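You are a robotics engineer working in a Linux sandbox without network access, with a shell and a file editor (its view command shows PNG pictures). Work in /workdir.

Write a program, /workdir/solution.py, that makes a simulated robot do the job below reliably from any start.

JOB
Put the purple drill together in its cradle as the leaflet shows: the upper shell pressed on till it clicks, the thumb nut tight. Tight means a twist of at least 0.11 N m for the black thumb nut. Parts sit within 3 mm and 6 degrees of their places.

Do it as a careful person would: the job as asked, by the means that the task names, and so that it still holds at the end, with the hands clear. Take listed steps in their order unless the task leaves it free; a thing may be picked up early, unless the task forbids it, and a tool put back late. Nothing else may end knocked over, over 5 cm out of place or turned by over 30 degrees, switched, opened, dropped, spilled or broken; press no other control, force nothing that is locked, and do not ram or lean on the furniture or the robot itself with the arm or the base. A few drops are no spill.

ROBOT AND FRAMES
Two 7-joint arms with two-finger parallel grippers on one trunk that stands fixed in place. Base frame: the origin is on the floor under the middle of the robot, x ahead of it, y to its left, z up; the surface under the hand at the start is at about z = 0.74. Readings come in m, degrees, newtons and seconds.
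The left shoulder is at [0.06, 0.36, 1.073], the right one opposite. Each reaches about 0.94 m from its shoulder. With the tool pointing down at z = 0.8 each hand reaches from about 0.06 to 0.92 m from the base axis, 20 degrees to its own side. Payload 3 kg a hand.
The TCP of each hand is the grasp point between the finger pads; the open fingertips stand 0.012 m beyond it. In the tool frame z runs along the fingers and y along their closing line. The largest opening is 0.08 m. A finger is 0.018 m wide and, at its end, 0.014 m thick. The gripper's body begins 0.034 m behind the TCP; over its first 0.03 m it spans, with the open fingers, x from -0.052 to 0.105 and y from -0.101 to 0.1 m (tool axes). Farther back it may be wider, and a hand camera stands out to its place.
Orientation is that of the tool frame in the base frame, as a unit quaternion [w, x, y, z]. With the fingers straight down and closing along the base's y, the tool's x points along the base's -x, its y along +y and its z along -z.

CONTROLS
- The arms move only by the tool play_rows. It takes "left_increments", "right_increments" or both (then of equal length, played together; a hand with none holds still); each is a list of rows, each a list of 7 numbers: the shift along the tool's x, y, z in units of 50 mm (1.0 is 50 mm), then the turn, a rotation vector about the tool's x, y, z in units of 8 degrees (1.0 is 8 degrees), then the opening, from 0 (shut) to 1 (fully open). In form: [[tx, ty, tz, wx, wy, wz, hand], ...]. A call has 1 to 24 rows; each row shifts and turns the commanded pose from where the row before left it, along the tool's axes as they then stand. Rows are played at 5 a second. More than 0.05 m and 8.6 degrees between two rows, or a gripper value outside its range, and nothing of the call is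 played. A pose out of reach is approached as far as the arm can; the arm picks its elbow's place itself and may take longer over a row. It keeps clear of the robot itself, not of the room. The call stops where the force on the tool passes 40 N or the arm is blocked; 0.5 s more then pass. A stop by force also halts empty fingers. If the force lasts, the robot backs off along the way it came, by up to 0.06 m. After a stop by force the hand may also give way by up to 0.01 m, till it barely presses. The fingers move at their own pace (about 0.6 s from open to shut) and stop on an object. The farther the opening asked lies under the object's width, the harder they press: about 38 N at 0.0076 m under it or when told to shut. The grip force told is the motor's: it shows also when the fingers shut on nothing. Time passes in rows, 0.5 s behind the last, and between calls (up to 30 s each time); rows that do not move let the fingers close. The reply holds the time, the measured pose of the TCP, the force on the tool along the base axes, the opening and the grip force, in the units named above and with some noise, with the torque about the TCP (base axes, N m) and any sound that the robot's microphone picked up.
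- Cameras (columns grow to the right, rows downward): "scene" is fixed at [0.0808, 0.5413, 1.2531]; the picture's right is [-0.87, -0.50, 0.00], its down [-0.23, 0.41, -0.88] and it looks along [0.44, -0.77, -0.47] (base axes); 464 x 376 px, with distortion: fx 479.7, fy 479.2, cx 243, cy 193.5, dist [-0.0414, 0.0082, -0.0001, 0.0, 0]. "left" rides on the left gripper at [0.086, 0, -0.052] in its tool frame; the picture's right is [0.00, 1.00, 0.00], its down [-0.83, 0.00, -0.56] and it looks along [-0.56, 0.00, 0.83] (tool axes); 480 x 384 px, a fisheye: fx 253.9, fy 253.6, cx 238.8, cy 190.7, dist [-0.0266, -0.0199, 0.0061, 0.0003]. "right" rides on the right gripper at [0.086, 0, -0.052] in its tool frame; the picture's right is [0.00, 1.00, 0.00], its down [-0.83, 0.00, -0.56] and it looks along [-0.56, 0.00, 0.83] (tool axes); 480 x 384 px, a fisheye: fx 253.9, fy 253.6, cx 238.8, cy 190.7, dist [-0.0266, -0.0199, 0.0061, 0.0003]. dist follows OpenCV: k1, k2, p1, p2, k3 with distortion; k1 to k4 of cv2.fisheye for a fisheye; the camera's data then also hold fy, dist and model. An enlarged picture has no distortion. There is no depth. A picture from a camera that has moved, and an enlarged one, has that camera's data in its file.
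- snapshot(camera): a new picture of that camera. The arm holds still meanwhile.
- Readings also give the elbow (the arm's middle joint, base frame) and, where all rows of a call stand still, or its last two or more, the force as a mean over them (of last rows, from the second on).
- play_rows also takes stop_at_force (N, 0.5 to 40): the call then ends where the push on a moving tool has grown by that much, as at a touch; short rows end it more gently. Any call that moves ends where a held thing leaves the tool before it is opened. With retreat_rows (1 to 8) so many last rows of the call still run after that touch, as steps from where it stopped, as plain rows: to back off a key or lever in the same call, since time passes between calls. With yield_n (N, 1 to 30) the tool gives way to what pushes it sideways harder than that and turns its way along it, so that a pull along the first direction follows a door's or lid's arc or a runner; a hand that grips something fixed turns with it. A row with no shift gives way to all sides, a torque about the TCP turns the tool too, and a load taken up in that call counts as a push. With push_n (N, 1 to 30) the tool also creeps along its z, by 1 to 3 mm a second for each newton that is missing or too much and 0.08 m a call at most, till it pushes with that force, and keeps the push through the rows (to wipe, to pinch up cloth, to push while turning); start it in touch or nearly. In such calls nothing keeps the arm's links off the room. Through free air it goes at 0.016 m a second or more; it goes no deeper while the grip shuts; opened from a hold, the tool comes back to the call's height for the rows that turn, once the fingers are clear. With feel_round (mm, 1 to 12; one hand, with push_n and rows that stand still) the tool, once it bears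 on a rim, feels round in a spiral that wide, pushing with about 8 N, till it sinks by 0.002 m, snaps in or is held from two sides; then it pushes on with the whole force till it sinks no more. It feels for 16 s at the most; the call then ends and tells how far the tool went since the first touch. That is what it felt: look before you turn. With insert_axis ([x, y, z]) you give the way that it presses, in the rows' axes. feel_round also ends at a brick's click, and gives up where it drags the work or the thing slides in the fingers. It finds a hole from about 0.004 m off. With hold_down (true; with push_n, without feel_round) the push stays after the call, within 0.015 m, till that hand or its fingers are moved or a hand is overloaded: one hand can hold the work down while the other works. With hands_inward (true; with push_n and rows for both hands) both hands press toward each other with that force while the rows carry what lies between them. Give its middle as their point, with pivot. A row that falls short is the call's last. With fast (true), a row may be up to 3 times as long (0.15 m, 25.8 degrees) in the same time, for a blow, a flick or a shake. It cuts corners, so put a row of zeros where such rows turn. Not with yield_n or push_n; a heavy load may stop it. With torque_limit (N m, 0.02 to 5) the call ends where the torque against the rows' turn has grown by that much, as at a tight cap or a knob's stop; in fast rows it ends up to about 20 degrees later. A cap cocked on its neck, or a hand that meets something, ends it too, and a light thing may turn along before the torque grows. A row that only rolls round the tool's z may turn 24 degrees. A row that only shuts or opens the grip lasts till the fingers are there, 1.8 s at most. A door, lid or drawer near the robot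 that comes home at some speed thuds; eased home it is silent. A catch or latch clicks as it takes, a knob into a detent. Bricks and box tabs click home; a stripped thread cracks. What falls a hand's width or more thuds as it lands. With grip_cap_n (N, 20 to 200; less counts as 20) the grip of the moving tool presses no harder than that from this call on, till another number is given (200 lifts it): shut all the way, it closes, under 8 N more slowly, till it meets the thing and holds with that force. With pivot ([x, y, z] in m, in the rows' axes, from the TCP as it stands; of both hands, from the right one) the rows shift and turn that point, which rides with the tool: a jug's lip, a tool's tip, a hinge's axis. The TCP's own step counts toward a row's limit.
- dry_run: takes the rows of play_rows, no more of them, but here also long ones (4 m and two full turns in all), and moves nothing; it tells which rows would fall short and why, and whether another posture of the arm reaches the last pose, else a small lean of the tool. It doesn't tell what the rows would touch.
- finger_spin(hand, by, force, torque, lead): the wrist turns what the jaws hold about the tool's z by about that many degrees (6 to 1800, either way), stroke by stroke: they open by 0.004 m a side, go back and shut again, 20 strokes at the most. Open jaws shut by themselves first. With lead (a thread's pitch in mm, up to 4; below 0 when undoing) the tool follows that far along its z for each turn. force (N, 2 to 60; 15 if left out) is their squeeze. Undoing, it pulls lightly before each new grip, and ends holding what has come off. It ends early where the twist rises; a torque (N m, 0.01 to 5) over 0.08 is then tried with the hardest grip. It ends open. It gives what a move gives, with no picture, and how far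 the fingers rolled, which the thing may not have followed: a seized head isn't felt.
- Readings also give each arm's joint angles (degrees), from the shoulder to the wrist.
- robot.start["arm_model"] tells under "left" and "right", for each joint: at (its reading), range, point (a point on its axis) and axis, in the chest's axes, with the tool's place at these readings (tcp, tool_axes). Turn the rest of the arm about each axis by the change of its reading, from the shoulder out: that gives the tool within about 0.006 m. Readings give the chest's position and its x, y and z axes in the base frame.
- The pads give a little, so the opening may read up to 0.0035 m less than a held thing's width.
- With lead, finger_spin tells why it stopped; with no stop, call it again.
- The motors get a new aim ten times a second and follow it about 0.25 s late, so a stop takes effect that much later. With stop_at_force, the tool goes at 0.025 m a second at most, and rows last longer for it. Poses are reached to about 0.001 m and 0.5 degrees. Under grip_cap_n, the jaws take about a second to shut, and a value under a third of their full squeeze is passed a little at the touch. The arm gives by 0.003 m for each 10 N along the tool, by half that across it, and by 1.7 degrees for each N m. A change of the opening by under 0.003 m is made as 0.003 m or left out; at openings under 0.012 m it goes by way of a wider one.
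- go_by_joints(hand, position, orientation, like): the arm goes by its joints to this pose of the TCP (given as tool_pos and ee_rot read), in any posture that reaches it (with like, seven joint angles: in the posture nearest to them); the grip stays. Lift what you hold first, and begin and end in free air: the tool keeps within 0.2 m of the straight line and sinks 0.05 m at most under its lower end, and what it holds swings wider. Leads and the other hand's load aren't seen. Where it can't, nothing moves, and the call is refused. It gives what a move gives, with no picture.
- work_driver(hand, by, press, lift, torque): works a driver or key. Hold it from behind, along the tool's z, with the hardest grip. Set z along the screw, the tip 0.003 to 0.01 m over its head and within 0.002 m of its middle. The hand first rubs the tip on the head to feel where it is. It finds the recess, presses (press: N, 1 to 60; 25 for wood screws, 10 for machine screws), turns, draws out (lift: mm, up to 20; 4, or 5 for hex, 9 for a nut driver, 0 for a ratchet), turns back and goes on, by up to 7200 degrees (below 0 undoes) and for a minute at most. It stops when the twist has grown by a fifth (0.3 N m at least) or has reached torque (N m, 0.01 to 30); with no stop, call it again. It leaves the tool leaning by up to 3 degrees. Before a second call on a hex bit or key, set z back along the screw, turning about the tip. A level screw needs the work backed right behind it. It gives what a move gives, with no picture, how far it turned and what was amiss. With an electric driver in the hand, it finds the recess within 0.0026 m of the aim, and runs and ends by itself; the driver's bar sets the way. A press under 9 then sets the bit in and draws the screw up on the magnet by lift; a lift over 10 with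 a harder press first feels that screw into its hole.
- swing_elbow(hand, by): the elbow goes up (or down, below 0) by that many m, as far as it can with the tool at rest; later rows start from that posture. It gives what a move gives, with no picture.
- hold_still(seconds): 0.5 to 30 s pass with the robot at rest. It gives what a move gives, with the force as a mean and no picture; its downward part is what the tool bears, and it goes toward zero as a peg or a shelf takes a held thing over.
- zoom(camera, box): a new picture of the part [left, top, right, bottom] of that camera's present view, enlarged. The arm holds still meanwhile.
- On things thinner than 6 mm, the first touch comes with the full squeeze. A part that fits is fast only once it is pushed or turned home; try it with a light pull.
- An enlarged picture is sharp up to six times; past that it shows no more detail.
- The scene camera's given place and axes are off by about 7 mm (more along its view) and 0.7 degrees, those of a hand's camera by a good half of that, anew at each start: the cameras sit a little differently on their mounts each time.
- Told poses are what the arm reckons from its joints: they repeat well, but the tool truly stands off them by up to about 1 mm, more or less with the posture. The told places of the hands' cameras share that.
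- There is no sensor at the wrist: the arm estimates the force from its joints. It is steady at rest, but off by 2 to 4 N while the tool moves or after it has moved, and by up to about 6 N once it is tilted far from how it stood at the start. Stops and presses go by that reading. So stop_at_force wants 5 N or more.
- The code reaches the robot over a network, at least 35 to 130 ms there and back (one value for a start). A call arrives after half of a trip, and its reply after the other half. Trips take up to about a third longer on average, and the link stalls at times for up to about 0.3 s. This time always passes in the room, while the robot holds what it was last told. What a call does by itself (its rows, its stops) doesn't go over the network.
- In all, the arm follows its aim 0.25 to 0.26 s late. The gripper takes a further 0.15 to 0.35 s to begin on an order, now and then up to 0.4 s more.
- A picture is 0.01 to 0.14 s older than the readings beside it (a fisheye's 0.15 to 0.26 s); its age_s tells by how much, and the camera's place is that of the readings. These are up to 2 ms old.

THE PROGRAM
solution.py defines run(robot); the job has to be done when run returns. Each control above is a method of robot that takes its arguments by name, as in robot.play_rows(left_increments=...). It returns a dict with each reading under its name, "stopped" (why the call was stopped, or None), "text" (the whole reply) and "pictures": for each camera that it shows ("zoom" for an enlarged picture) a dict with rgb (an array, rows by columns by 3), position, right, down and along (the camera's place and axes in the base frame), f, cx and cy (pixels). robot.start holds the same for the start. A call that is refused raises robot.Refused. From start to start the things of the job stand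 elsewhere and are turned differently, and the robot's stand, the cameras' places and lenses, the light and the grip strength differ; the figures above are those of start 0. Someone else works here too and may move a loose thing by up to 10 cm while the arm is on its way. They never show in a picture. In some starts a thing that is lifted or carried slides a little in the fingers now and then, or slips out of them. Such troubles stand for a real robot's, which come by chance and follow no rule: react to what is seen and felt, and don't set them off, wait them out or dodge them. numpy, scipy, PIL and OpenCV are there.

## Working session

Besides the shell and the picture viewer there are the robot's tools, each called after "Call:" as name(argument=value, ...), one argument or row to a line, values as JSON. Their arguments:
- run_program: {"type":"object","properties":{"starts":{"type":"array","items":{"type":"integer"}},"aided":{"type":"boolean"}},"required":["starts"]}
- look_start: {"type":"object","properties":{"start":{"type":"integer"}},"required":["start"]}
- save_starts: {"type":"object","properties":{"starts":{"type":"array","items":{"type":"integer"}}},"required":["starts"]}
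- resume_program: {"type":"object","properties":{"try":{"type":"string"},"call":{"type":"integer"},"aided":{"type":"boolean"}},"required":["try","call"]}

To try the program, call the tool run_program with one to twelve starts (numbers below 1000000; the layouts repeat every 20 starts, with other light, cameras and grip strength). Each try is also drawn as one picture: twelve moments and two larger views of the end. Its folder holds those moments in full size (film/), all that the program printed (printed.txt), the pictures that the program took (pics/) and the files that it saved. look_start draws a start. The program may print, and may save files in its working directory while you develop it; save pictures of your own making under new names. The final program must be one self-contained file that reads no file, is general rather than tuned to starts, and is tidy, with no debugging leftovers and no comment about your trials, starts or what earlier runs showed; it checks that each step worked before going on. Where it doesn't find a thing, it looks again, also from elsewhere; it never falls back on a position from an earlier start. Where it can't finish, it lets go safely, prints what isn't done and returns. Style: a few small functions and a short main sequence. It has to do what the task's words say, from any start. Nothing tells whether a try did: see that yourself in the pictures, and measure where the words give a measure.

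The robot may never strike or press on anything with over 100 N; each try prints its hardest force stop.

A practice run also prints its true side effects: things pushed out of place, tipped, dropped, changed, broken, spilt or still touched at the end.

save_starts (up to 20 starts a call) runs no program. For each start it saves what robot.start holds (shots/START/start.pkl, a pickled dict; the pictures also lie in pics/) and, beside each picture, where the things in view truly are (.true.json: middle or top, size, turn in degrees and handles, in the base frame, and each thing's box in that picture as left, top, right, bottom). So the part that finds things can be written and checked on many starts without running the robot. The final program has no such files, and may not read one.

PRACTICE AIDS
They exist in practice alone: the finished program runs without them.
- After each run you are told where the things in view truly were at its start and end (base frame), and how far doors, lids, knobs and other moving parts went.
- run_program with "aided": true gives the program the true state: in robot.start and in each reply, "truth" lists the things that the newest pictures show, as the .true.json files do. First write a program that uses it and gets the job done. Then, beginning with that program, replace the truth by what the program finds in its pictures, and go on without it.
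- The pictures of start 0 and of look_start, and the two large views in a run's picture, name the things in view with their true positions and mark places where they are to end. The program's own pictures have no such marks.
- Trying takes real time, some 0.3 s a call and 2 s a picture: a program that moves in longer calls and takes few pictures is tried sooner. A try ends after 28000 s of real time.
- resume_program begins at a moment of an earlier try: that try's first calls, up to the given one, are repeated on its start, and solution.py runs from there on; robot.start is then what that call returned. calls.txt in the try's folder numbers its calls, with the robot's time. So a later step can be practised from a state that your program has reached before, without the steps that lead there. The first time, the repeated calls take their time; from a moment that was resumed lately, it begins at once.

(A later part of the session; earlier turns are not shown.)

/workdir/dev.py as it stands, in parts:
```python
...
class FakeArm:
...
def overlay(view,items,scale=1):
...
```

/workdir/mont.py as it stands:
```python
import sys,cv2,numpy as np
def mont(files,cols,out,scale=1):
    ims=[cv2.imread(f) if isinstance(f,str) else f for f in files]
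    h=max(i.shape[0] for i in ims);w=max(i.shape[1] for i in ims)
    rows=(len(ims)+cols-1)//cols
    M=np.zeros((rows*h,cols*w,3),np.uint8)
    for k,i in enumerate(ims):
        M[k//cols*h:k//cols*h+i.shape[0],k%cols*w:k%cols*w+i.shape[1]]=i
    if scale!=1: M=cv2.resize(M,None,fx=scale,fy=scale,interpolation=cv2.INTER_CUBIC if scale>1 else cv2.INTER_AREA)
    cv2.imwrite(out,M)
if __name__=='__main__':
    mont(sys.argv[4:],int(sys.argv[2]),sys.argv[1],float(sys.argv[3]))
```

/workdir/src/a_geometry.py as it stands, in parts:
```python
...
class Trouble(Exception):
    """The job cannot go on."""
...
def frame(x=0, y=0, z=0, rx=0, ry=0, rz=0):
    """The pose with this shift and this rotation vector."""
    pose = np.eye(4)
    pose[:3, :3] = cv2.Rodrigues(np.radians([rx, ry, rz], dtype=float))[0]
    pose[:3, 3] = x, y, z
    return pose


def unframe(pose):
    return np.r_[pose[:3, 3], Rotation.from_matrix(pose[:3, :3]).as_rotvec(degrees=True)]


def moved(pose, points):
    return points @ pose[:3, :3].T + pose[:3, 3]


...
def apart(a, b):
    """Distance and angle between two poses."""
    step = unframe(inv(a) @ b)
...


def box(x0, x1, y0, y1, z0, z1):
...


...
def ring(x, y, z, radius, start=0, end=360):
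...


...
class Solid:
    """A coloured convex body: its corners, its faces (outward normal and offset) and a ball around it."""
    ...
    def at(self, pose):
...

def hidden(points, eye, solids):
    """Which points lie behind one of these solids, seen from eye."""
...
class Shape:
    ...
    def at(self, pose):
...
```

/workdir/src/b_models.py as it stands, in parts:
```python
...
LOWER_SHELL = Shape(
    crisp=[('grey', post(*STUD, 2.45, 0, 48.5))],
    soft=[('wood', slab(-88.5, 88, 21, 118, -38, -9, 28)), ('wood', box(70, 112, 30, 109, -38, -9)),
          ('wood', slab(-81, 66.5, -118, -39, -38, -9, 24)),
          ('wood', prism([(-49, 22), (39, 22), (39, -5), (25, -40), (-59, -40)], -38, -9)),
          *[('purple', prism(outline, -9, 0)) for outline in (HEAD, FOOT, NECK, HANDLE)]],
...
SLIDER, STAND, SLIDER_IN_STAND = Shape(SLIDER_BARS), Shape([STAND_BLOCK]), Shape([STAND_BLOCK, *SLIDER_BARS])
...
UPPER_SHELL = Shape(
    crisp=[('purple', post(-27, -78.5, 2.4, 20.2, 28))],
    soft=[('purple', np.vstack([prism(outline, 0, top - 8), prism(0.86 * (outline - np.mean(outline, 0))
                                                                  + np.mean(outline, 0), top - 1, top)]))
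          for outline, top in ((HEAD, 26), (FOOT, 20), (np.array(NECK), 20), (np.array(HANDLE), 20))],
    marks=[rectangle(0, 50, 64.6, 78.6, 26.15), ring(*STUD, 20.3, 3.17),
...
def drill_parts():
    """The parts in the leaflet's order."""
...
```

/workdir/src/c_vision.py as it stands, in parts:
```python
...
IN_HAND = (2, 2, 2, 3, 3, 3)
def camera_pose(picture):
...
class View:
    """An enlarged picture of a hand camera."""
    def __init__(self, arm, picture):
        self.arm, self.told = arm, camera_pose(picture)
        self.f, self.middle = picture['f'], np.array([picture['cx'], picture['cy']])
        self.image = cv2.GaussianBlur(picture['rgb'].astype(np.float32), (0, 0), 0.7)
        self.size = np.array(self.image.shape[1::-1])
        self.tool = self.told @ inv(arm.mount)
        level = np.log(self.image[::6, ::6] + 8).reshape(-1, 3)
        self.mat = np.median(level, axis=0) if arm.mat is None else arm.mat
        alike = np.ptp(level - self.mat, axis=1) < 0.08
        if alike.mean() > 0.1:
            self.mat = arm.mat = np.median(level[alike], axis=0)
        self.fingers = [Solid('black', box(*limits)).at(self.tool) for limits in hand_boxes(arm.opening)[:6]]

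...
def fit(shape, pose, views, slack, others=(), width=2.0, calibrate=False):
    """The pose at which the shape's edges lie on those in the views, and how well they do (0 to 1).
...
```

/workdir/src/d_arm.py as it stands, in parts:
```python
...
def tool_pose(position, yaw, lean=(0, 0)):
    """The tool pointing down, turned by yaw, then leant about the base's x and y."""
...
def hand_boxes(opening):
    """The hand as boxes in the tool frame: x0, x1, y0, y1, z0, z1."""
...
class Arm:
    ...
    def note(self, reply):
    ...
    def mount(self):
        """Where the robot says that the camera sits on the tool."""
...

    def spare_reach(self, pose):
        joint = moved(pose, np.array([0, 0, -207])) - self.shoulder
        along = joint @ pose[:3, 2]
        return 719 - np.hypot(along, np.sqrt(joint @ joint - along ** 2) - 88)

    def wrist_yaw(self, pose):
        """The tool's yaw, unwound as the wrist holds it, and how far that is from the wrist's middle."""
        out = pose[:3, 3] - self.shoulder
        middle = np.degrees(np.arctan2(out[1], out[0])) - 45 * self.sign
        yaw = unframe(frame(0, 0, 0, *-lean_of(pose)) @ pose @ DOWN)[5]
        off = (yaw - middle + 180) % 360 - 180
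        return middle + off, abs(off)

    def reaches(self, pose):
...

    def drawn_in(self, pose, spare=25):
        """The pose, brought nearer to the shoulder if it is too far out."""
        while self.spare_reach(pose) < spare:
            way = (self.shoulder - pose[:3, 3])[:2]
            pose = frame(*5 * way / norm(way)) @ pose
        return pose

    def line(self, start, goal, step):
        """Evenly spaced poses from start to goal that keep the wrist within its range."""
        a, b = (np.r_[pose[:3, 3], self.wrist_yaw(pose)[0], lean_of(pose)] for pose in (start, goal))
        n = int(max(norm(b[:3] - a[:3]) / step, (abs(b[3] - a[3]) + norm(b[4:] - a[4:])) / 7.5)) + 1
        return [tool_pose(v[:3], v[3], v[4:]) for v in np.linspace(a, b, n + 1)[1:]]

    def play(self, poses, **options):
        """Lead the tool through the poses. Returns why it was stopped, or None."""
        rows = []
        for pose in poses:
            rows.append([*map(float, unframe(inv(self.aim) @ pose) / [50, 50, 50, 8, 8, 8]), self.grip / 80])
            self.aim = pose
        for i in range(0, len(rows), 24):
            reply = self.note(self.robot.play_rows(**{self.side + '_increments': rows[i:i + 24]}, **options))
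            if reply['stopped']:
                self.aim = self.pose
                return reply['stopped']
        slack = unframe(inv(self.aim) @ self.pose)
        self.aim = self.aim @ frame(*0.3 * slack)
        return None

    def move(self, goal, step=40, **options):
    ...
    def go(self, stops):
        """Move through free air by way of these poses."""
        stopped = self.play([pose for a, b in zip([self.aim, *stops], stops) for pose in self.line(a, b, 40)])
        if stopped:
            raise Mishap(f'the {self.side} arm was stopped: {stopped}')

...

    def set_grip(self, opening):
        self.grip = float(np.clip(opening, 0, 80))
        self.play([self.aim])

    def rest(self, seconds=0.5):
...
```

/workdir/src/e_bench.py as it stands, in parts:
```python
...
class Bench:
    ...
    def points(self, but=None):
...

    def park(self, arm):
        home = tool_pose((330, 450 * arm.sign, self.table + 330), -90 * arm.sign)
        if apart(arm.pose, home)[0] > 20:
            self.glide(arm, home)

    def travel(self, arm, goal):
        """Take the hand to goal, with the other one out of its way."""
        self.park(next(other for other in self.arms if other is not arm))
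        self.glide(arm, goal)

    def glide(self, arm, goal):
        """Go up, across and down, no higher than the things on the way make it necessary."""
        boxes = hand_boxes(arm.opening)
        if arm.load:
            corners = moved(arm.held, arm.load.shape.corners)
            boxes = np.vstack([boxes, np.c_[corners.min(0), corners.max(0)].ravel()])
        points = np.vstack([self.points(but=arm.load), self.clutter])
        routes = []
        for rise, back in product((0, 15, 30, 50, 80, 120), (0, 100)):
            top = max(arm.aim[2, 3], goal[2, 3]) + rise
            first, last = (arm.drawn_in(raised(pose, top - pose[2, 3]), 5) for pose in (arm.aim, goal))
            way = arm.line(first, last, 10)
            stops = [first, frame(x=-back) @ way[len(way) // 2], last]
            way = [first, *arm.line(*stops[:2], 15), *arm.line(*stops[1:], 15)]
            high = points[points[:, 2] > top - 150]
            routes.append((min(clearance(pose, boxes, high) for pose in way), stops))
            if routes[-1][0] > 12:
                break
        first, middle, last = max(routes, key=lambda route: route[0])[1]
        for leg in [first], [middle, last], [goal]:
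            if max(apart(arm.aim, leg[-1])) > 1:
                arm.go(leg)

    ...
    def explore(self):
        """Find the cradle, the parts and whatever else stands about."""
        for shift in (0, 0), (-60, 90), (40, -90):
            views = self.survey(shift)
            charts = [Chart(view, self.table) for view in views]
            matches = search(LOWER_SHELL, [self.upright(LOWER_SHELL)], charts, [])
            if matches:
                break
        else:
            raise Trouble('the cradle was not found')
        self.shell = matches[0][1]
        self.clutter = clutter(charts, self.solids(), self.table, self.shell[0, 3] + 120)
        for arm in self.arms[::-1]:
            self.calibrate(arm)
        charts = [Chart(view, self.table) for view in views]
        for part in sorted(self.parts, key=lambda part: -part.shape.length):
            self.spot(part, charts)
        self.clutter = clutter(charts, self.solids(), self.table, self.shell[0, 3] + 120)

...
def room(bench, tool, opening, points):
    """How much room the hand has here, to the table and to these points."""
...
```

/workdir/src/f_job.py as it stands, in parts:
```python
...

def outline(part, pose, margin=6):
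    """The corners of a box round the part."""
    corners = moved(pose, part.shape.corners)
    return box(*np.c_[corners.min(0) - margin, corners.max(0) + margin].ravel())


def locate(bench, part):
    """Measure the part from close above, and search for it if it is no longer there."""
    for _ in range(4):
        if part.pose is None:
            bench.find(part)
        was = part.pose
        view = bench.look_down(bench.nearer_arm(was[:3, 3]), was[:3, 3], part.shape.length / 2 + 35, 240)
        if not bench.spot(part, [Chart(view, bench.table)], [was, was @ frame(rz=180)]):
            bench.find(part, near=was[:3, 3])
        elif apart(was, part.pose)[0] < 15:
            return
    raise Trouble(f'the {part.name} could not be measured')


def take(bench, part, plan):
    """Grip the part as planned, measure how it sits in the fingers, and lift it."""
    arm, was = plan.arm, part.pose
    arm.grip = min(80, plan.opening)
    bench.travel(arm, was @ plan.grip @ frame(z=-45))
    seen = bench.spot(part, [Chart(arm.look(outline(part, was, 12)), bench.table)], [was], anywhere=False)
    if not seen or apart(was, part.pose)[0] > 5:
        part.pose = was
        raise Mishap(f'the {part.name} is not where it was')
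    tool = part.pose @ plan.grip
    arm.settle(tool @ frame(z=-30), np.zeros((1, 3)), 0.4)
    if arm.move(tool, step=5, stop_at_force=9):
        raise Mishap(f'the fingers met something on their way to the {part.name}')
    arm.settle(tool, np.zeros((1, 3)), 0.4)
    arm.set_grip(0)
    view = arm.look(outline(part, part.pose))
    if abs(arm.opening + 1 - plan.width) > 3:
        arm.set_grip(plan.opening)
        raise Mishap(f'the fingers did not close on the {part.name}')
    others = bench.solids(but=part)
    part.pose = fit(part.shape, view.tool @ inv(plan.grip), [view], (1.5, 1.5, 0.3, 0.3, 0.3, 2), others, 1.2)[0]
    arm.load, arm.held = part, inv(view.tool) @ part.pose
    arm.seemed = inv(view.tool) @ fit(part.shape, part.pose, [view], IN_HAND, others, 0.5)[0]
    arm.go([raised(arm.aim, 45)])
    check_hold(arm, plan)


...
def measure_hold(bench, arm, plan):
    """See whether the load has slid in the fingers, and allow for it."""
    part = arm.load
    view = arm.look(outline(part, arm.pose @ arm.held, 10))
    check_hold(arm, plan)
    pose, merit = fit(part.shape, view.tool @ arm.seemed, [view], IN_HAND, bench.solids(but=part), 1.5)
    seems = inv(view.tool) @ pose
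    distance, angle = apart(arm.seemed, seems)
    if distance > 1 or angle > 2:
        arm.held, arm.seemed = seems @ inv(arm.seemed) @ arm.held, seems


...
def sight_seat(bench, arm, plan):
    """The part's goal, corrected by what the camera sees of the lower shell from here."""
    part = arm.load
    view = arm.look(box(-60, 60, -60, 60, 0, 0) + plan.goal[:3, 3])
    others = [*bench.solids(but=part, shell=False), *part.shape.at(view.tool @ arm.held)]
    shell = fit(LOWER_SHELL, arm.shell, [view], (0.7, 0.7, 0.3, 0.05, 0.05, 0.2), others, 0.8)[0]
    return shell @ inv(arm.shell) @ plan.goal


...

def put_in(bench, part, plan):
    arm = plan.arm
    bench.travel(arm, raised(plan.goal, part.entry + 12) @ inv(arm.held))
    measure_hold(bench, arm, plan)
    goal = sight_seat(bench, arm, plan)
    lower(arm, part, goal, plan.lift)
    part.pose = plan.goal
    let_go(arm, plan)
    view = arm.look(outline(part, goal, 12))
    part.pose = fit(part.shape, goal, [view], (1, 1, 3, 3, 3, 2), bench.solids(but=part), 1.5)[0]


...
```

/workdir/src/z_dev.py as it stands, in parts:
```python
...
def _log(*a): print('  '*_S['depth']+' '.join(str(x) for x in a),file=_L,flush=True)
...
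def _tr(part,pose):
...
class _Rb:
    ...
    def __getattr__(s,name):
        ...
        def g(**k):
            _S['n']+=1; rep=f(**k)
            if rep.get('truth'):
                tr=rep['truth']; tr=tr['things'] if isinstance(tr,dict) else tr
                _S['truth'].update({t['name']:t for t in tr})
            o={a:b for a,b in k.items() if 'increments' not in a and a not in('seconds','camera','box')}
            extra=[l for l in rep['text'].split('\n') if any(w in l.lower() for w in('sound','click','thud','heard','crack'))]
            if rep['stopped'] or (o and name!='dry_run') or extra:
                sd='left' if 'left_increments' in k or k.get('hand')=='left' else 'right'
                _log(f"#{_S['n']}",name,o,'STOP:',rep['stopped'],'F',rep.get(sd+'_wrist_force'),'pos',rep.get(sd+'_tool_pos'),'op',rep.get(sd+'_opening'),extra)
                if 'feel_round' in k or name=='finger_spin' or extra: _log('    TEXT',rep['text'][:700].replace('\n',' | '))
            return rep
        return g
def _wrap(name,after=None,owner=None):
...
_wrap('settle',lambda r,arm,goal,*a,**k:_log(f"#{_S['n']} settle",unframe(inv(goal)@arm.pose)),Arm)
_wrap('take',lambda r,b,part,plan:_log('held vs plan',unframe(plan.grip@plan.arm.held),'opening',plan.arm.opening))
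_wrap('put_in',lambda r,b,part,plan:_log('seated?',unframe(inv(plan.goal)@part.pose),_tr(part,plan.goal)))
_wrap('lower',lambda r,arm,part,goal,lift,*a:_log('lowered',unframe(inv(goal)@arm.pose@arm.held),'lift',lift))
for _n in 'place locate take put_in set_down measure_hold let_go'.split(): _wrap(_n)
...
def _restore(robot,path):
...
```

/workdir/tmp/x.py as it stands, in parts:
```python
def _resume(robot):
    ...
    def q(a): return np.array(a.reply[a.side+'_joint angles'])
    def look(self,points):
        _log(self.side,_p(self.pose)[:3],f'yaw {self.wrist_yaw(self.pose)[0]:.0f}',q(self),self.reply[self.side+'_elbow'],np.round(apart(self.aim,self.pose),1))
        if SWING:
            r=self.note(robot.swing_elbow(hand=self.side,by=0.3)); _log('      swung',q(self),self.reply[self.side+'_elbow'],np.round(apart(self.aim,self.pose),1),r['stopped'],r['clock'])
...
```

View /workdir/tmp/a.png

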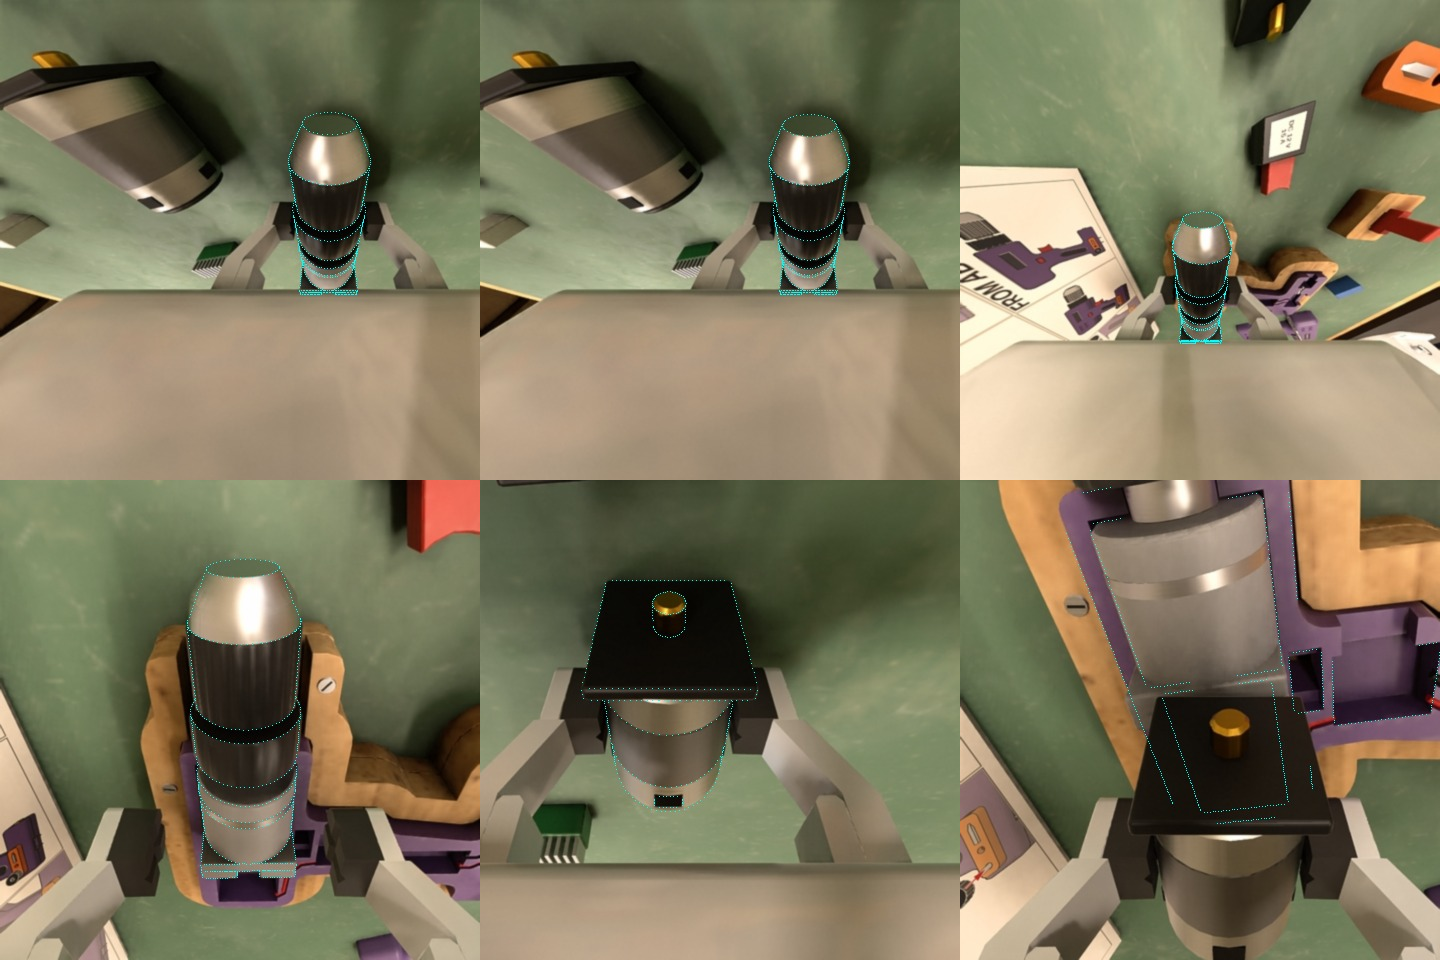

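```bash
cd /workdir && cat > sub.py <<'E'
def sub(f,a,b):
    f='/workdir/src/'+[x for x in __import__('os').listdir('/workdir/src') if x.startswith(f)][0]
    s=open(f).read(); assert s.count(a)==1,(f,a,s.count(a)); open(f,'w').write(s.replace(a,b))
def between(f,a,b,new):
    f='/workdir/src/'+[x for x in __import__('os').listdir('/workdir/src') if x.startswith(f)][0]
    s=open(f).read(); i=s.index(a); j=s.index(b,i) if b else len(s); open(f,'w').write(s[:i]+new+s[j:])
E
python - <<'E'
from sub import *
sub('c',"self.fingers = [Solid('black', box(*limits)).at(self.tool) for limits in hand_boxes(arm.opening)[:6]]","self.fingers = arm.blinds(self.tool)")
between('d','    def spare_reach','    def wrist_yaw','''    def blinds(self, pose):
        """The parts of the hand that stand in its camera's view."""
        return [Solid('black', box(*limits)).at(pose) for limits in hand_boxes(self.opening)[:7]]

    def stretch(self, pose):
        """The distance from the shoulder to the wrist."""
        joint = moved(pose, np.array([0, 0, -207])) - self.shoulder
        along = joint @ pose[:3, 2]
        return np.hypot(along, np.sqrt(joint @ joint - along ** 2) - 88)

    def spare_reach(self, pose):
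        return min(719 - self.stretch(pose), self.stretch(pose) - 230)

''')
between('d','    def drawn_in','    def line','''    def drawn_in(self, pose, spare=25):
        """The pose, brought nearer to the shoulder if it is too far out, or away if it is too near."""
        way = (self.shoulder - pose[:3, 3])[:2] * np.sign(self.stretch(pose) - 470)
        for _ in range(200):
            if self.spare_reach(pose) >= spare:
                break
            pose = frame(*2 * way / norm(way)) @ pose
        return pose

''')
sub('d','''        slack = unframe(inv(self.aim) @ self.pose)
        self.aim = self.aim @ frame(*0.3 * slack)
        return None
''','''        slack = unframe(inv(self.aim) @ self.pose)
        self.aim = self.aim @ frame(*slack * (0.3 if np.abs(slack).max() < 4 else 1))
        return None
''')
sub('d','''        stopped = self.play([pose for a, b in zip([self.aim, *stops], stops) for pose in self.line(a, b, 40)])
''','''        stopped = self.play([self.drawn_in(pose, 5)
                             for a, b in zip([self.aim, *stops], stops) for pose in self.line(a, b, 32)])
''')
sub('d','''    def set_grip(''','''    def raise_elbow(self):
        """Keep the elbow up. Returns False if the shoulder has wound itself the wrong way round."""
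        self.note(self.robot.swing_elbow(hand=self.side, by=0.3))
        angles = self.reply[self.side + '_joint angles']
        return abs(angles[2]) < 75

    def set_grip(''')
between('d','    def look(',None,'''    def look(self, points, margin=8):
        """An enlarged picture of the place where these points are."""
        self.rest()
        lens, (height, width) = self.lens, self.lens['rgb'].shape[:2]
        camera = self.pose @ self.mount @ self.camera_error
        behind = hidden(points, camera[:3, 3], self.blinds(self.pose)[-1:])
        seen = moved(inv(camera), points if behind.all() else points[~behind])
        side = norm(seen[:, :2], axis=1, keepdims=True) + 1e-9
        angle = np.minimum(np.arctan2(side, seen[:, 2:]), 1)
        angle *= np.polyval([*lens['dist'][::-1], 1], angle ** 2)
        pixels = seen[:, :2] / side * angle * lens['f'] + [lens['cx'], lens['cy']]
        middle = np.clip((pixels.min(0) + pixels.max(0)) / 2, 30, [width - 30, height - 30])
        half = np.maximum(np.ptp(pixels, axis=0) / 2 + margin, 30)
        corners = np.clip([middle - half, middle + half], 0, [width, height])
        picture = self.robot.zoom(camera=self.side, box=[int(v) for v in corners.ravel()])['pictures']['zoom']
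        if self.shell is None:
            self.mounts.append(inv(self.pose) @ camera_pose(picture))
        return View(self, picture)
''')
between('e','    def park','    def glide','''    def park(self, arm):
        home = tool_pose((360, 450 * arm.sign, self.table + 330), -90 * arm.sign)
        if apart(arm.pose, home)[0] > 20:
            self.glide(arm, home)
            arm.raise_elbow()

    def travel(self, arm, goal):
        """Take the hand to goal, with the other one out of its way."""
        self.park(next(other for other in self.arms if other is not arm))
        for _ in range(3):
            self.glide(arm, goal)
            if arm.raise_elbow():
                return
            self.park(arm)
        raise Trouble(f'the {arm.side} arm finds no good posture')

''')
sub('e','''        for shift in (0, 0), (-60, 90), (40, -90):
''','''        for arm in self.arms:
            arm.raise_elbow()
        for shift in (0, 0), (-60, 90), (40, -90):
''')
between('f','def outline','def locate','')
sub('f','arm.look(outline(part, was, 12))','arm.look(moved(was, part.shape.skin), 22)')
sub('f','arm.look(outline(part, part.pose))','arm.look(moved(part.pose, part.shape.skin))')
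sub('f','arm.look(outline(part, arm.pose @ arm.held, 10))','arm.look(moved(arm.pose @ arm.held, part.shape.skin), 14)')
sub('f','arm.look(outline(part, goal, 12))','arm.look(moved(goal, part.shape.skin), 14)')
sub('f','box(-60, 60, -60, 60, 0, 0) + plan.goal[:3, 3]','ring(*plan.goal[:2, 3], arm.shell[2, 3], 55)')
sub('f','''                put_in(bench, part, plan)
''','''                put_in(bench, part, plan)
''')
sub('z',"_wrap('lower',","_wrap('raise_elbow',lambda r,arm:r or _log('FLIPPED',arm.reply[arm.side+'_joint angles']),Arm)\n_wrap('lower',")
sub('z',"rep['text'][:700].replace('\\n',' | ')","' | '.join(l for l in rep['text'].split('\\n') if not l.startswith(('left_','right_','chest','clock')))[:600]")
sub('z',"if 'increments' not in a and a not in('seconds','camera','box')}","if 'increments' not in a and a not in('seconds','camera','box','insert_axis') and name!='swing_elbow'}")
sub('z',"'STOP:',rep['stopped'],","'STOP:',rep['stopped'] and rep['stopped'].split('): ')[-1][:70],")
sub('z',"'opening',plan.arm.opening))","'opening',plan.arm.opening,_tr(part,part.pose)))")
E
./mk
```

```text
(no output)
```

Call:
run_program(
  starts=[2],
  aided=true,
)

```text
start 2: the program ran to its end; ended at 299 s after 175 calls; force stops 0; side effects: cd gearbox is still touched; picture: runs/013_start2/film.png
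truly, at the start (base frame, m): drill motor middle [0.656, -0.266, 0.758], turned 100.0 degrees; drill gearbox middle [0.738, -0.334, 0.762], turned 84.0 degrees; trigger switch middle [0.626, -0.175, 0.752], turned 104.0 degrees; speed control board middle [0.617, -0.411, 0.751], turned 101.0 degrees; contact block middle [0.423, 0.02, 0.751], turned -128.0 degrees; work light middle [0.462, -0.339, 0.75], turned 165.0 degrees; direction slider middle [0.501, -0.124, 0.769], turned -95.0 degrees; bit holder middle [0.538, -0.219, 0.746], turned -9.0 degrees; upper drill shell middle [0.471, 0.232, 0.755], turned 117.0 degrees; black thumb nut middle [0.494, -0.29, 0.749], turned -60.0 degrees; battery cell middle [0.592, 0.393, 0.766], turned 90.0 degrees; battery cell middle [0.538, 0.393, 0.766], turned 90.0 degrees; lower drill shell middle [0.621, -0.003, 0.79], turned -90.0 degrees; slider stand middle [0.501, -0.124, 0.752], turned -95.0 degrees; battery cell middle [0.592, 0.447, 0.766], turned 90.0 degrees; cell stand middle [0.565, 0.42, 0.748], turned -90.0 degrees
truly, at the end (base frame, m): drill motor middle [0.656, -0.266, 0.758], turned 100.0 degrees; drill gearbox middle [0.69, -0.082, 0.783], turned -90.0 degrees; trigger switch middle [0.626, -0.175, 0.752], turned 104.0 degrees; speed control board middle [0.617, -0.411, 0.751], turned 101.0 degrees; contact block middle [0.423, 0.02, 0.751], turned -128.0 degrees; work light middle [0.462, -0.339, 0.75], turned 165.0 degrees; direction slider middle [0.501, -0.124, 0.769], turned -95.0 degrees; bit holder middle [0.538, -0.219, 0.746], turned -9.0 degrees; upper drill shell middle [0.471, 0.232, 0.755], turned 117.0 degrees; black thumb nut middle [0.494, -0.29, 0.749], turned -60.0 degrees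; lower drill shell middle [0.621, -0.003, 0.791], turned -90.0 degrees; slider stand middle [0.501, -0.124, 0.752], turned -95.0 degrees; purple drill leaflet middle [0.909, 0.039, 0.873], turned -91.0 degrees; battery cell middle [0.538, 0.447, 0.766], turned 90.0 degrees; battery cell middle [0.538, 0.393, 0.766], turned 90.0 degrees; battery cell middle [0.592, 0.447, 0.766], turned 90.0 degrees
the gearbox did not go in
Not done: stop
```

```bash
cd /workdir; sed -n '/CHECKPOINT/,$p' runs/013_start2/log.txt | grep -v "search\|measure_hold\|let_go\| locate" | cut -c1-400
```

```text
CHECKPOINT 119
#119 [150s] place gearbox
    spot gearbox [ 738.8 -333.5  762.9    0.    -0.    84.2] err [0.8 0.5 0.9] yaw 0.2 tilt 0
  plan right cost 5 pitch 0 roll 0 w 43 open 55 lift 0 seats True goal [690.  -79.7 778.9   0.1   0.  -90.2]
  #125 [170s] take gearbox
    spot gearbox [ 738.8 -332.5  762.5    0.1   -0.1   84.1] err [0.8 1.5 0.5] yaw 0.1 tilt 0
    #140 settle [-0.  -0.2  0.2  0.   0.   0.1]
    #141 play_rows {'stop_at_force': 9} STOP: None F [-0.3, 1.2, 1.4] pos [0.7392, -0.3277, 0.7684] op 0.055 []
    #142 settle [ 0.3 -0.1 -0.1  0.   0.   0.1]
    #145 fit1 GEARBOX moved [-0.6  0.3 -0.3 -0.   0.1 -0.2] merit 0.53
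    #145 fit2 GEARBOX moved [-1.  -0.  -0.4  0.   0.5 -0.1] merit 0.54
    held vs plan [-0.6  0.3 -0.3 -0.   0.1 -0.2] opening 43.6 err [  1.2   2.5 -44.8] yaw -0.2 tilt 0
  #146 [185s] put_in gearbox
      #153 fit3 GEARBOX moved [ 0.4 -0.1  0.1  0.3 -0.2 -0.1] merit 0.53
    #155 fit4 LOWER_SHELL moved [-0.1  0.1  0.   0.   0.   0. ] merit 0.72
    #167 settle [-0.1 -0.2 -0.2  0.3 -0.3 -0.1]
    #168 play_rows {'stop_at_force': 7} STOP: the force on the tool changed by as much as was asked; the commanded p F [-1.8, -0.6, -4.1] pos [0.6902, -0.0845, 0.807] op 0.0436 []
    #169 play_rows {'push_n': 8, 'feel_round': 3} STOP: it sank and bears again, or is held from two sides; the commanded pose F [-1.6, 0.4, -1.7] pos [0.6901, -0.0872, 0.7936] op 0.0436 []
        TEXT right joints allow a turn about the tool's z of: [220.0, -160.0] | the right tool went since the first touch: [-0.0004, -0.0022, -0.0123] | stopped in row 3 (right hand): it sank and bears again, or is held from two sides; the commanded pose is now the measured one
    #170 play_rows {'stop_at_force': 7} STOP: the force on the tool changed by as much as was asked; the commanded p F [-0.2, -1.2, -4.9] pos [0.6906, -0.0874, 0.7939] op 0.0436 []
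    #171 play_rows {'push_n': 8, 'feel_round': 3} STOP: it sank and bears again, or is held from two sides; the commanded pose F [-1.4, -0.6, -3.3] pos [0.6902, -0.0905, 0.7886] op 0.0436 []
        TEXT right joints allow a turn about the tool's z of: [210.0, -170.0] | the right tool went since the first touch: [-0.0007, -0.003, -0.0047] | stopped in row 3 (right hand): it sank and bears again, or is held from two sides; the commanded pose is now the measured one
    #172 play_rows {'stop_at_force': 7} STOP: the force on the tool changed by as much as was asked; the commanded p F [-1.8, 0.8, -3.4] pos [0.6911, -0.0881, 0.7893] op 0.0436 []
    #173 play_rows {'push_n': 8, 'feel_round': 3} STOP: None F [0.9, -9.0, 3.8] pos [0.689, -0.088, 0.7878] op 0.0436 []
        TEXT right joints allow a turn about the tool's z of: [220.0, -170.0] | the right tool went since the first touch: [-0.0023, 0.0, -0.0008]
    #174 play_rows {'stop_at_force': 7} STOP: the force on the tool changed by as much as was asked; the commanded p F [0.8, -0.5, -3.8] pos [0.6905, -0.087, 0.7875] op 0.0436 []
    #175 play_rows {'push_n': 8, 'feel_round': 3} STOP: None F [-0.4, 2.5, 0.8] pos [0.6897, -0.0886, 0.7877] op 0.0436 []
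        TEXT right joints allow a turn about the tool's z of: [210.0, -170.0] | the right tool went since the first touch: [-0.0005, -0.0013, 0.0001]
    !! Mishap the gearbox did not go in
  !! Trouble stop
END 175 254s
```

```bash
cd /workdir/runs/013_start2 && python ../../mont.py ../../tmp/a.png 2 1.6 fit001.jpg fit004.jpg; ls pics | tail -12
```

```text
143_zoom.json
143_zoom.png
150_zoom.json
150_zoom.png
157_zoom.json
157_zoom.png
172_zoom.json
172_zoom.png
181_zoom.json
181_zoom.png
183_zoom.json
183_zoom.png
```

View /workdir/tmp/a.png

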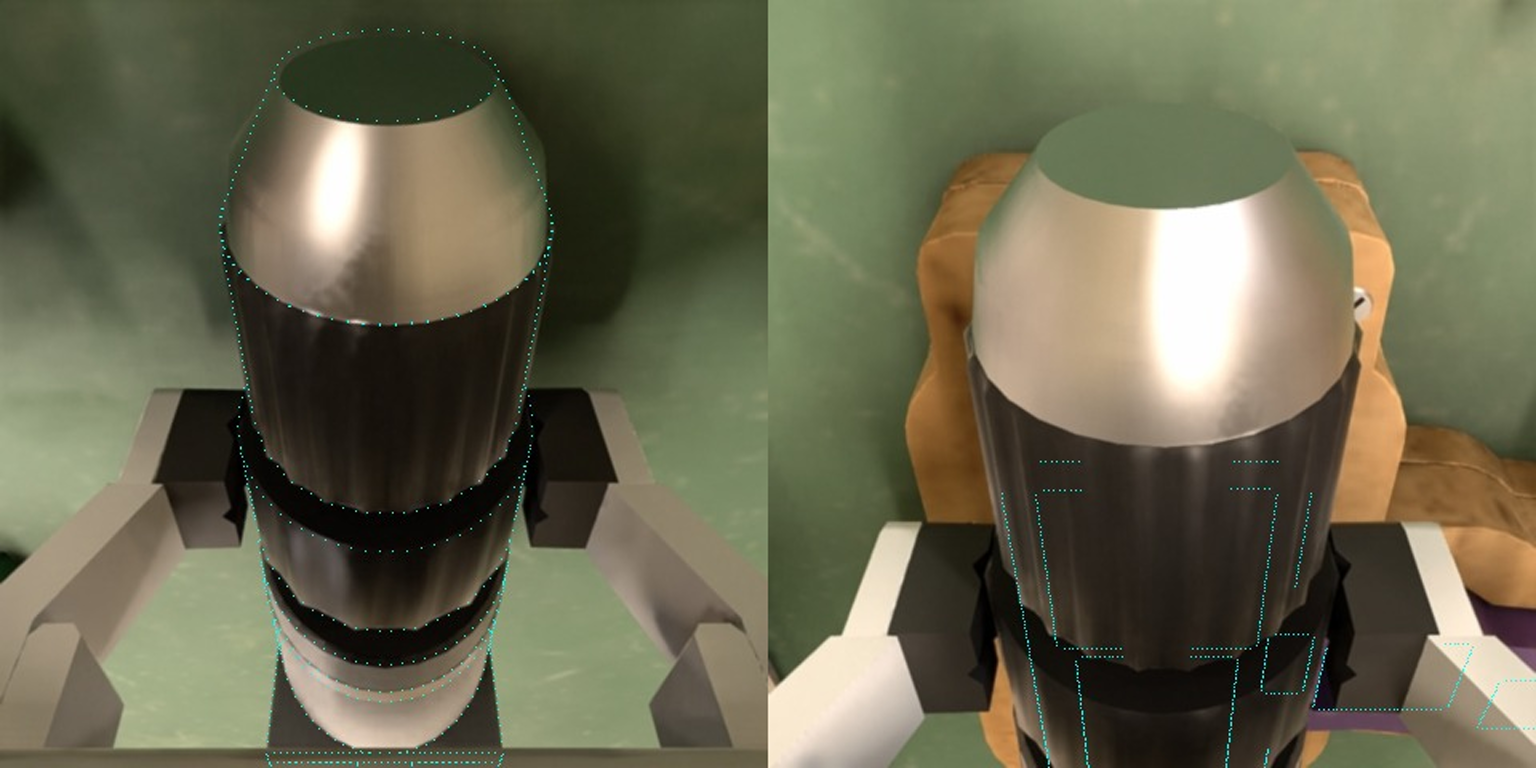

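```bash
cd /workdir && cat > tmp/x.py <<'E'
def _resume(robot):
    b=_restore(robot,'/workdir/runs/013_start2/state0119.pkl'); R,L=b.arms; out={}
    for part in b.parts:
        arm=L if part.shape is UPPER_SHELL else R
        out[part.name]=(part.pose,[])
        for k,yaw in enumerate((180,135,90,45,0,-45,-80)):
            pitch=(20,0,-12)[k%3]
            turn=tool_pose((0,0,0),-arm.sign*yaw)@frame(ry=pitch)
            for dist in range(130 if part.shape.length<80 else 170,300,10):
                tool=frame(*part.pose[:3,3]+moved(turn,np.array([.56,0,-.83]))*dist)@turn@frame(*-arm.mount[:3,3])
                tool=arm.drawn_in(tool)
                if room(b,tool,80,np.vstack([b.points(),b.clutter]))>12: break
            if not arm.reaches(tool): continue
            b.travel(arm,tool); v=arm.look(moved(part.pose,part.shape.skin),8)
            out[part.name][1].append(dict(told=v.told,f=v.f,middle=v.middle,image=v.image.astype(np.float16),tool=v.tool,err=arm.camera_error,mat=v.mat))
    _pk.dump(out,open('orbit.pkl','wb'))
E
./mk tmp/x.py
```

```text
(no output)
```

Call:
resume_program(
  try="013_start2",
  call=119,
)

```text
start 2: the program ran to its end; ended at 601 s after 360 calls; force stops 0; side effects: none; picture: runs/014_start2/film.png
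truly, at the start (base frame, m): drill motor middle [0.656, -0.266, 0.758], turned 100.0 degrees; drill gearbox middle [0.738, -0.334, 0.762], turned 84.0 degrees; trigger switch middle [0.626, -0.175, 0.752], turned 104.0 degrees; speed control board middle [0.617, -0.411, 0.751], turned 101.0 degrees; contact block middle [0.423, 0.02, 0.751], turned -128.0 degrees; work light middle [0.462, -0.339, 0.75], turned 165.0 degrees; direction slider middle [0.501, -0.124, 0.769], turned -95.0 degrees; bit holder middle [0.538, -0.219, 0.746], turned -9.0 degrees; upper drill shell middle [0.471, 0.232, 0.755], turned 117.0 degrees; black thumb nut middle [0.494, -0.29, 0.749], turned -60.0 degrees; battery cell middle [0.592, 0.393, 0.766], turned 90.0 degrees; battery cell middle [0.538, 0.393, 0.766], turned 90.0 degrees; lower drill shell middle [0.621, -0.003, 0.79], turned -90.0 degrees; slider stand middle [0.501, -0.124, 0.752], turned -95.0 degrees; battery cell middle [0.592, 0.447, 0.766], turned 90.0 degrees; cell stand middle [0.565, 0.42, 0.748], turned -90.0 degrees
truly, at the end (base frame, m): drill motor middle [0.656, -0.266, 0.758], turned 100.0 degrees; drill gearbox middle [0.738, -0.334, 0.762], turned 84.0 degrees; trigger switch middle [0.626, -0.175, 0.752], turned 104.0 degrees; speed control board middle [0.617, -0.411, 0.751], turned 101.0 degrees; contact block middle [0.423, 0.02, 0.751], turned -128.0 degrees; work light middle [0.462, -0.339, 0.75], turned 165.0 degrees; direction slider middle [0.501, -0.124, 0.769], turned -95.0 degrees; bit holder middle [0.538, -0.219, 0.746], turned -9.0 degrees; upper drill shell middle [0.471, 0.232, 0.755], turned 117.0 degrees; black thumb nut middle [0.494, -0.29, 0.749], turned -60.0 degrees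; slider stand middle [0.501, -0.124, 0.752], turned -95.0 degrees; lower drill shell middle [0.621, -0.003, 0.79], turned -90.0 degrees; battery cell middle [0.538, 0.447, 0.766], turned 90.0 degrees; battery cell middle [0.538, 0.393, 0.766], turned 90.0 degrees; battery cell middle [0.592, 0.447, 0.766], turned 90.0 degrees; cell stand middle [0.565, 0.42, 0.748], turned -90.0 degrees
```

```bash
cd /workdir; tail -3 runs/014_start2/log.txt; cat > orb.py <<'E'
from dev import *
O=pickle.load(open('/workdir/runs/014_start2/orbit.pkl','rb'))
PARTS={p.name:p for p in drill_parts()}
def views(name):
    out=[]
    for d in O[name][1]:
        v=View.__new__(View); a=FakeArm(); a.camera_error=d['err']; v.arm=a; v.told=d['told']; v.f=d['f']; v.middle=d['middle']; v.image=d['image'].astype(np.float32); v.size=np.array(v.image.shape[1::-1]); v.tool=d['tool']; v.mat=d['mat']
        v.fingers=[Solid('black',box(*l)).at(v.tool) for l in hand_boxes(80)[:7]]; out.append(v)
    return out
def others(name): return [s for k,(p,_) in O.items() if k!=name for s in PARTS[k].shape.at(p)]+(STAND.at(O['direction slider'][0]))+LOWER_SHELL.at(frame(621,-2.5,778.8,rz=-90))
np.set_printoptions(precision=2,suppress=True,linewidth=200)
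if __name__=='__main__':
  import sys
  for name in O:
    if sys.argv[1:] and not any(a in name for a in sys.argv[1:]): continue
    V=views(name); sh=PARTS[name].shape; ot=others(name)
    pose,m=fit(sh,O[name][0],V,(3,3,2,1,1,3),ot,1.5); print(name,unframe(pose),round(m,2),len(V))
    ims=[]
    for v in V:
        p,m=fit(sh,pose,[v],(2,2,.05,.05,.05,2),ot,1); q,_=fit(sh,pose,[v],IN_HAND,ot,1)
        print('    yaw',int(np.degrees(np.arctan2(*(inv(pose)@v.pose)[1::-1,3]))),unframe(inv(pose)@p)[[0,1,5]],round(m,2),'depth',np.round(norm((inv(v.pose)@q)[:3,3])-norm((inv(v.pose)@pose)[:3,3]),2)); ims.append(overlay(v,[(sh,q)]))
    mont(ims,4,f'tmp/o_{name.split()[-1]}.png')
E
OMP_NUM_THREADS=1 python orb.py
```

```text
END 479 388s
gearbox [ 738.65 -333.58  761.71    0.06   -0.01   84.05] 0.56 7
    yaw -81 [0.09 0.1  0.14] 0.57 depth -0.07
    yaw -128 [-0.09  0.21  0.09] 0.55 depth -0.23
    yaw -173 [-0.18  0.02  0.09] 0.63 depth -0.21
    yaw 140 [-0.   -0.07 -0.05] 0.62 depth -0.02
    yaw 95 [-0.13 -0.01 -0.14] 0.57 depth -0.53
    yaw 50 [ 0.14  0.04 -0.29] 0.57 depth -0.27
    yaw 15 [ 0.2  -0.05  0.06] 0.61 depth -0.14
motor [ 656.17 -265.91  757.8    -0.09   -0.36   99.43] 0.53 7
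    yaw -100 [-0.45 -0.11 -0.24] 0.61 depth -0.0
    yaw -144 [-0.19  0.07 -0.41] 0.53 depth -0.46
    yaw 170 [ 0.33  0.32 -0.08] 0.58 depth 0.16
    yaw 124 [0.1  0.1  0.16] 0.64 depth -0.78
    yaw 80 [-0.02 -0.05  0.06] 0.69 depth 0.03
    yaw 36 [ 0.19 -0.09 -0.28] 0.55 depth 0.22
    yaw 0 [-0.01 -0.31 -0.01] 0.6 depth 0.07
trigger switch [ 629.18 -188.49  751.97    0.01   -0.11  103.63] 0.63 7
    yaw -104 [-0.41 -0.03  0.19] 0.71 depth 0.24
    yaw -149 [-0.06 -0.07  0.4 ] 0.66 depth 0.26
    yaw 166 [ 0.2   0.35 -0.02] 0.68 depth 0.26
    yaw 122 [ 0.04 -0.02  0.12] 0.7 depth 0.05
    yaw 77 [ 0.04 -0.01 -0.06] 0.76 depth 0.14
    yaw 31 [-0.11 -0.05 -0.17] 0.6 depth 0.68
    yaw -4 [-0.03 -0.14  0.04] 0.7 depth 0.37
direction slider [ 501.4  -123.7   768.05    0.2    -0.28   84.89] 0.41 7
    yaw -84 [-0.02 -0.16 -0.7 ] 0.43 depth 1.89
    yaw -128 [0.08 0.28 0.04] 0.31 depth 3.78
    yaw -174 [ 0.88  0.21 -0.22] 0.67 depth -0.66
    yaw 140 [ 0.64  0.01 -0.9 ] 0.35 depth 6.75
    yaw 94 [-0.03 -0.16  0.53] 0.52 depth -0.75
    yaw 49 [-0.38 -0.33  1.93] 0.28 depth 5.82
    yaw 13 [ 0.01 -0.16  1.44] 0.49 depth -1.14
speed board [ 617.28 -410.25  750.68    0.35   -0.17  101.17] 0.69 7
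    yaw -99 [-0.12 -0.01 -0.04] 0.75 depth 0.48
    yaw -145 [-0.26  0.1   0.05] 0.79 depth 0.08
    yaw 169 [-0.09  0.24  0.29] 0.76 depth -0.24
    yaw 123 [ 0.2  -0.02  0.17] 0.67 depth 0.31
    yaw 79 [0.1  0.08 0.23] 0.79 depth -0.76
    yaw 33 [ 0.05 -0.11  0.15] 0.72 depth 0.13
    yaw -1 [ 0.07 -0.17  0.08] 0.74 depth 0.25
work light [ 466.89 -340.01  750.06   -0.17   -0.75  164.19] 0.64 7
    yaw -160 [-0.04  0.06  0.45] 0.75 depth 0.01
    yaw 152 [-0.11  0.16  0.14] 0.71 depth 0.52
    yaw 106 [ 0.05 -0.12 -0.37] 0.72 depth 1.07
    yaw 59 [ 0.23 -0.42 -0.2 ] 0.74 depth -0.22
    yaw 15 [-0.27  0.02  0.44] 0.69 depth 0.26
    yaw -30 [-0.21  0.01 -0.5 ] 0.54 depth 1.73
    yaw -66 [-0.03 -0.11  0.26] 0.72 depth 0.05
contact block [ 429.08   15.18  750.94    0.16   -0.13 -128.37] 0.62 6
    yaw 128 [-0.02  0.22 -0.05] 0.74 depth 0.01
    yaw 84 [ 0.34 -0.13 -0.08] 0.73 depth -0.02
    yaw 38 [-0.05  0.01  0.22] 0.6 depth 0.44
    yaw -5 [ 0.03 -0.32 -0.03] 0.73 depth -0.12
    yaw -51 [-0.02  0.02 -0.11] 0.59 depth 0.12
    yaw -96 [-0.11  0.07  0.01] 0.65 depth -0.19
upper shell [471.96 230.67 740.76  -0.24   0.42 118.29] 0.52 7
    yaw -122 [ 0.66  0.23 -0.89] 0.73 depth -0.3
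    yaw -75 [ 0.1   0.28 -0.12] 0.54 depth -0.03
    yaw -29 [ 0.97  0.17 -1.14] 0.72 depth -0.18
    yaw 13 [ 0.43 -0.01 -0.04] 0.56 depth 0.39
    yaw 61 [-0.19 -0.11 -0.15] 0.54 depth -0.79
    yaw 106 [-0.08 -0.36  0.2 ] 0.49 depth -1.46
    yaw 140 [-0.24 -0.03  0.17] 0.51 depth -0.71
bit holder [ 537.75 -219.11  746.01    0.55   -0.09   -8.95] 0.74 7
    yaw 9 [ 0.17 -0.29  0.1 ] 0.86 depth 0.2
    yaw -35 [-0.03 -0.1   0.05] 0.84 depth 0.06
    yaw -80 [-0.13 -0.11 -0.07] 0.85 depth 0.0
    yaw -125 [-0.04  0.22 -0.01] 0.86 depth 0.21
    yaw -170 [ 0.13  0.2  -0.08] 0.87 depth 0.07
    yaw 143 [-0.06 -0.11 -0.01] 0.81 depth 0.05
    yaw 108 [0.09 0.15 0.03] 0.85 depth 0.2
thumb nut [ 493.84 -289.72  749.14    0.1     0.22  112.35] 0.56 7
    yaw -111 [-0.11  0.   -2.9 ] 0.75 depth 0.8
    yaw -156 [-0.14  0.19 -0.54] 0.66 depth -0.05
    yaw 158 [ 0.01  0.24 -0.15] 0.48 depth 0.13
    yaw 114 [ 0.32 -0.19 -0.04] 0.65 depth -0.65
    yaw 67 [ 0.02 -0.17 -1.07] 0.55 depth -0.03
    yaw 21 [ 0.01  0.02 -0.86] 0.6 depth -0.14
    yaw -13 [-0.13 -0.21 -0.77] 0.34 depth -0.5
```

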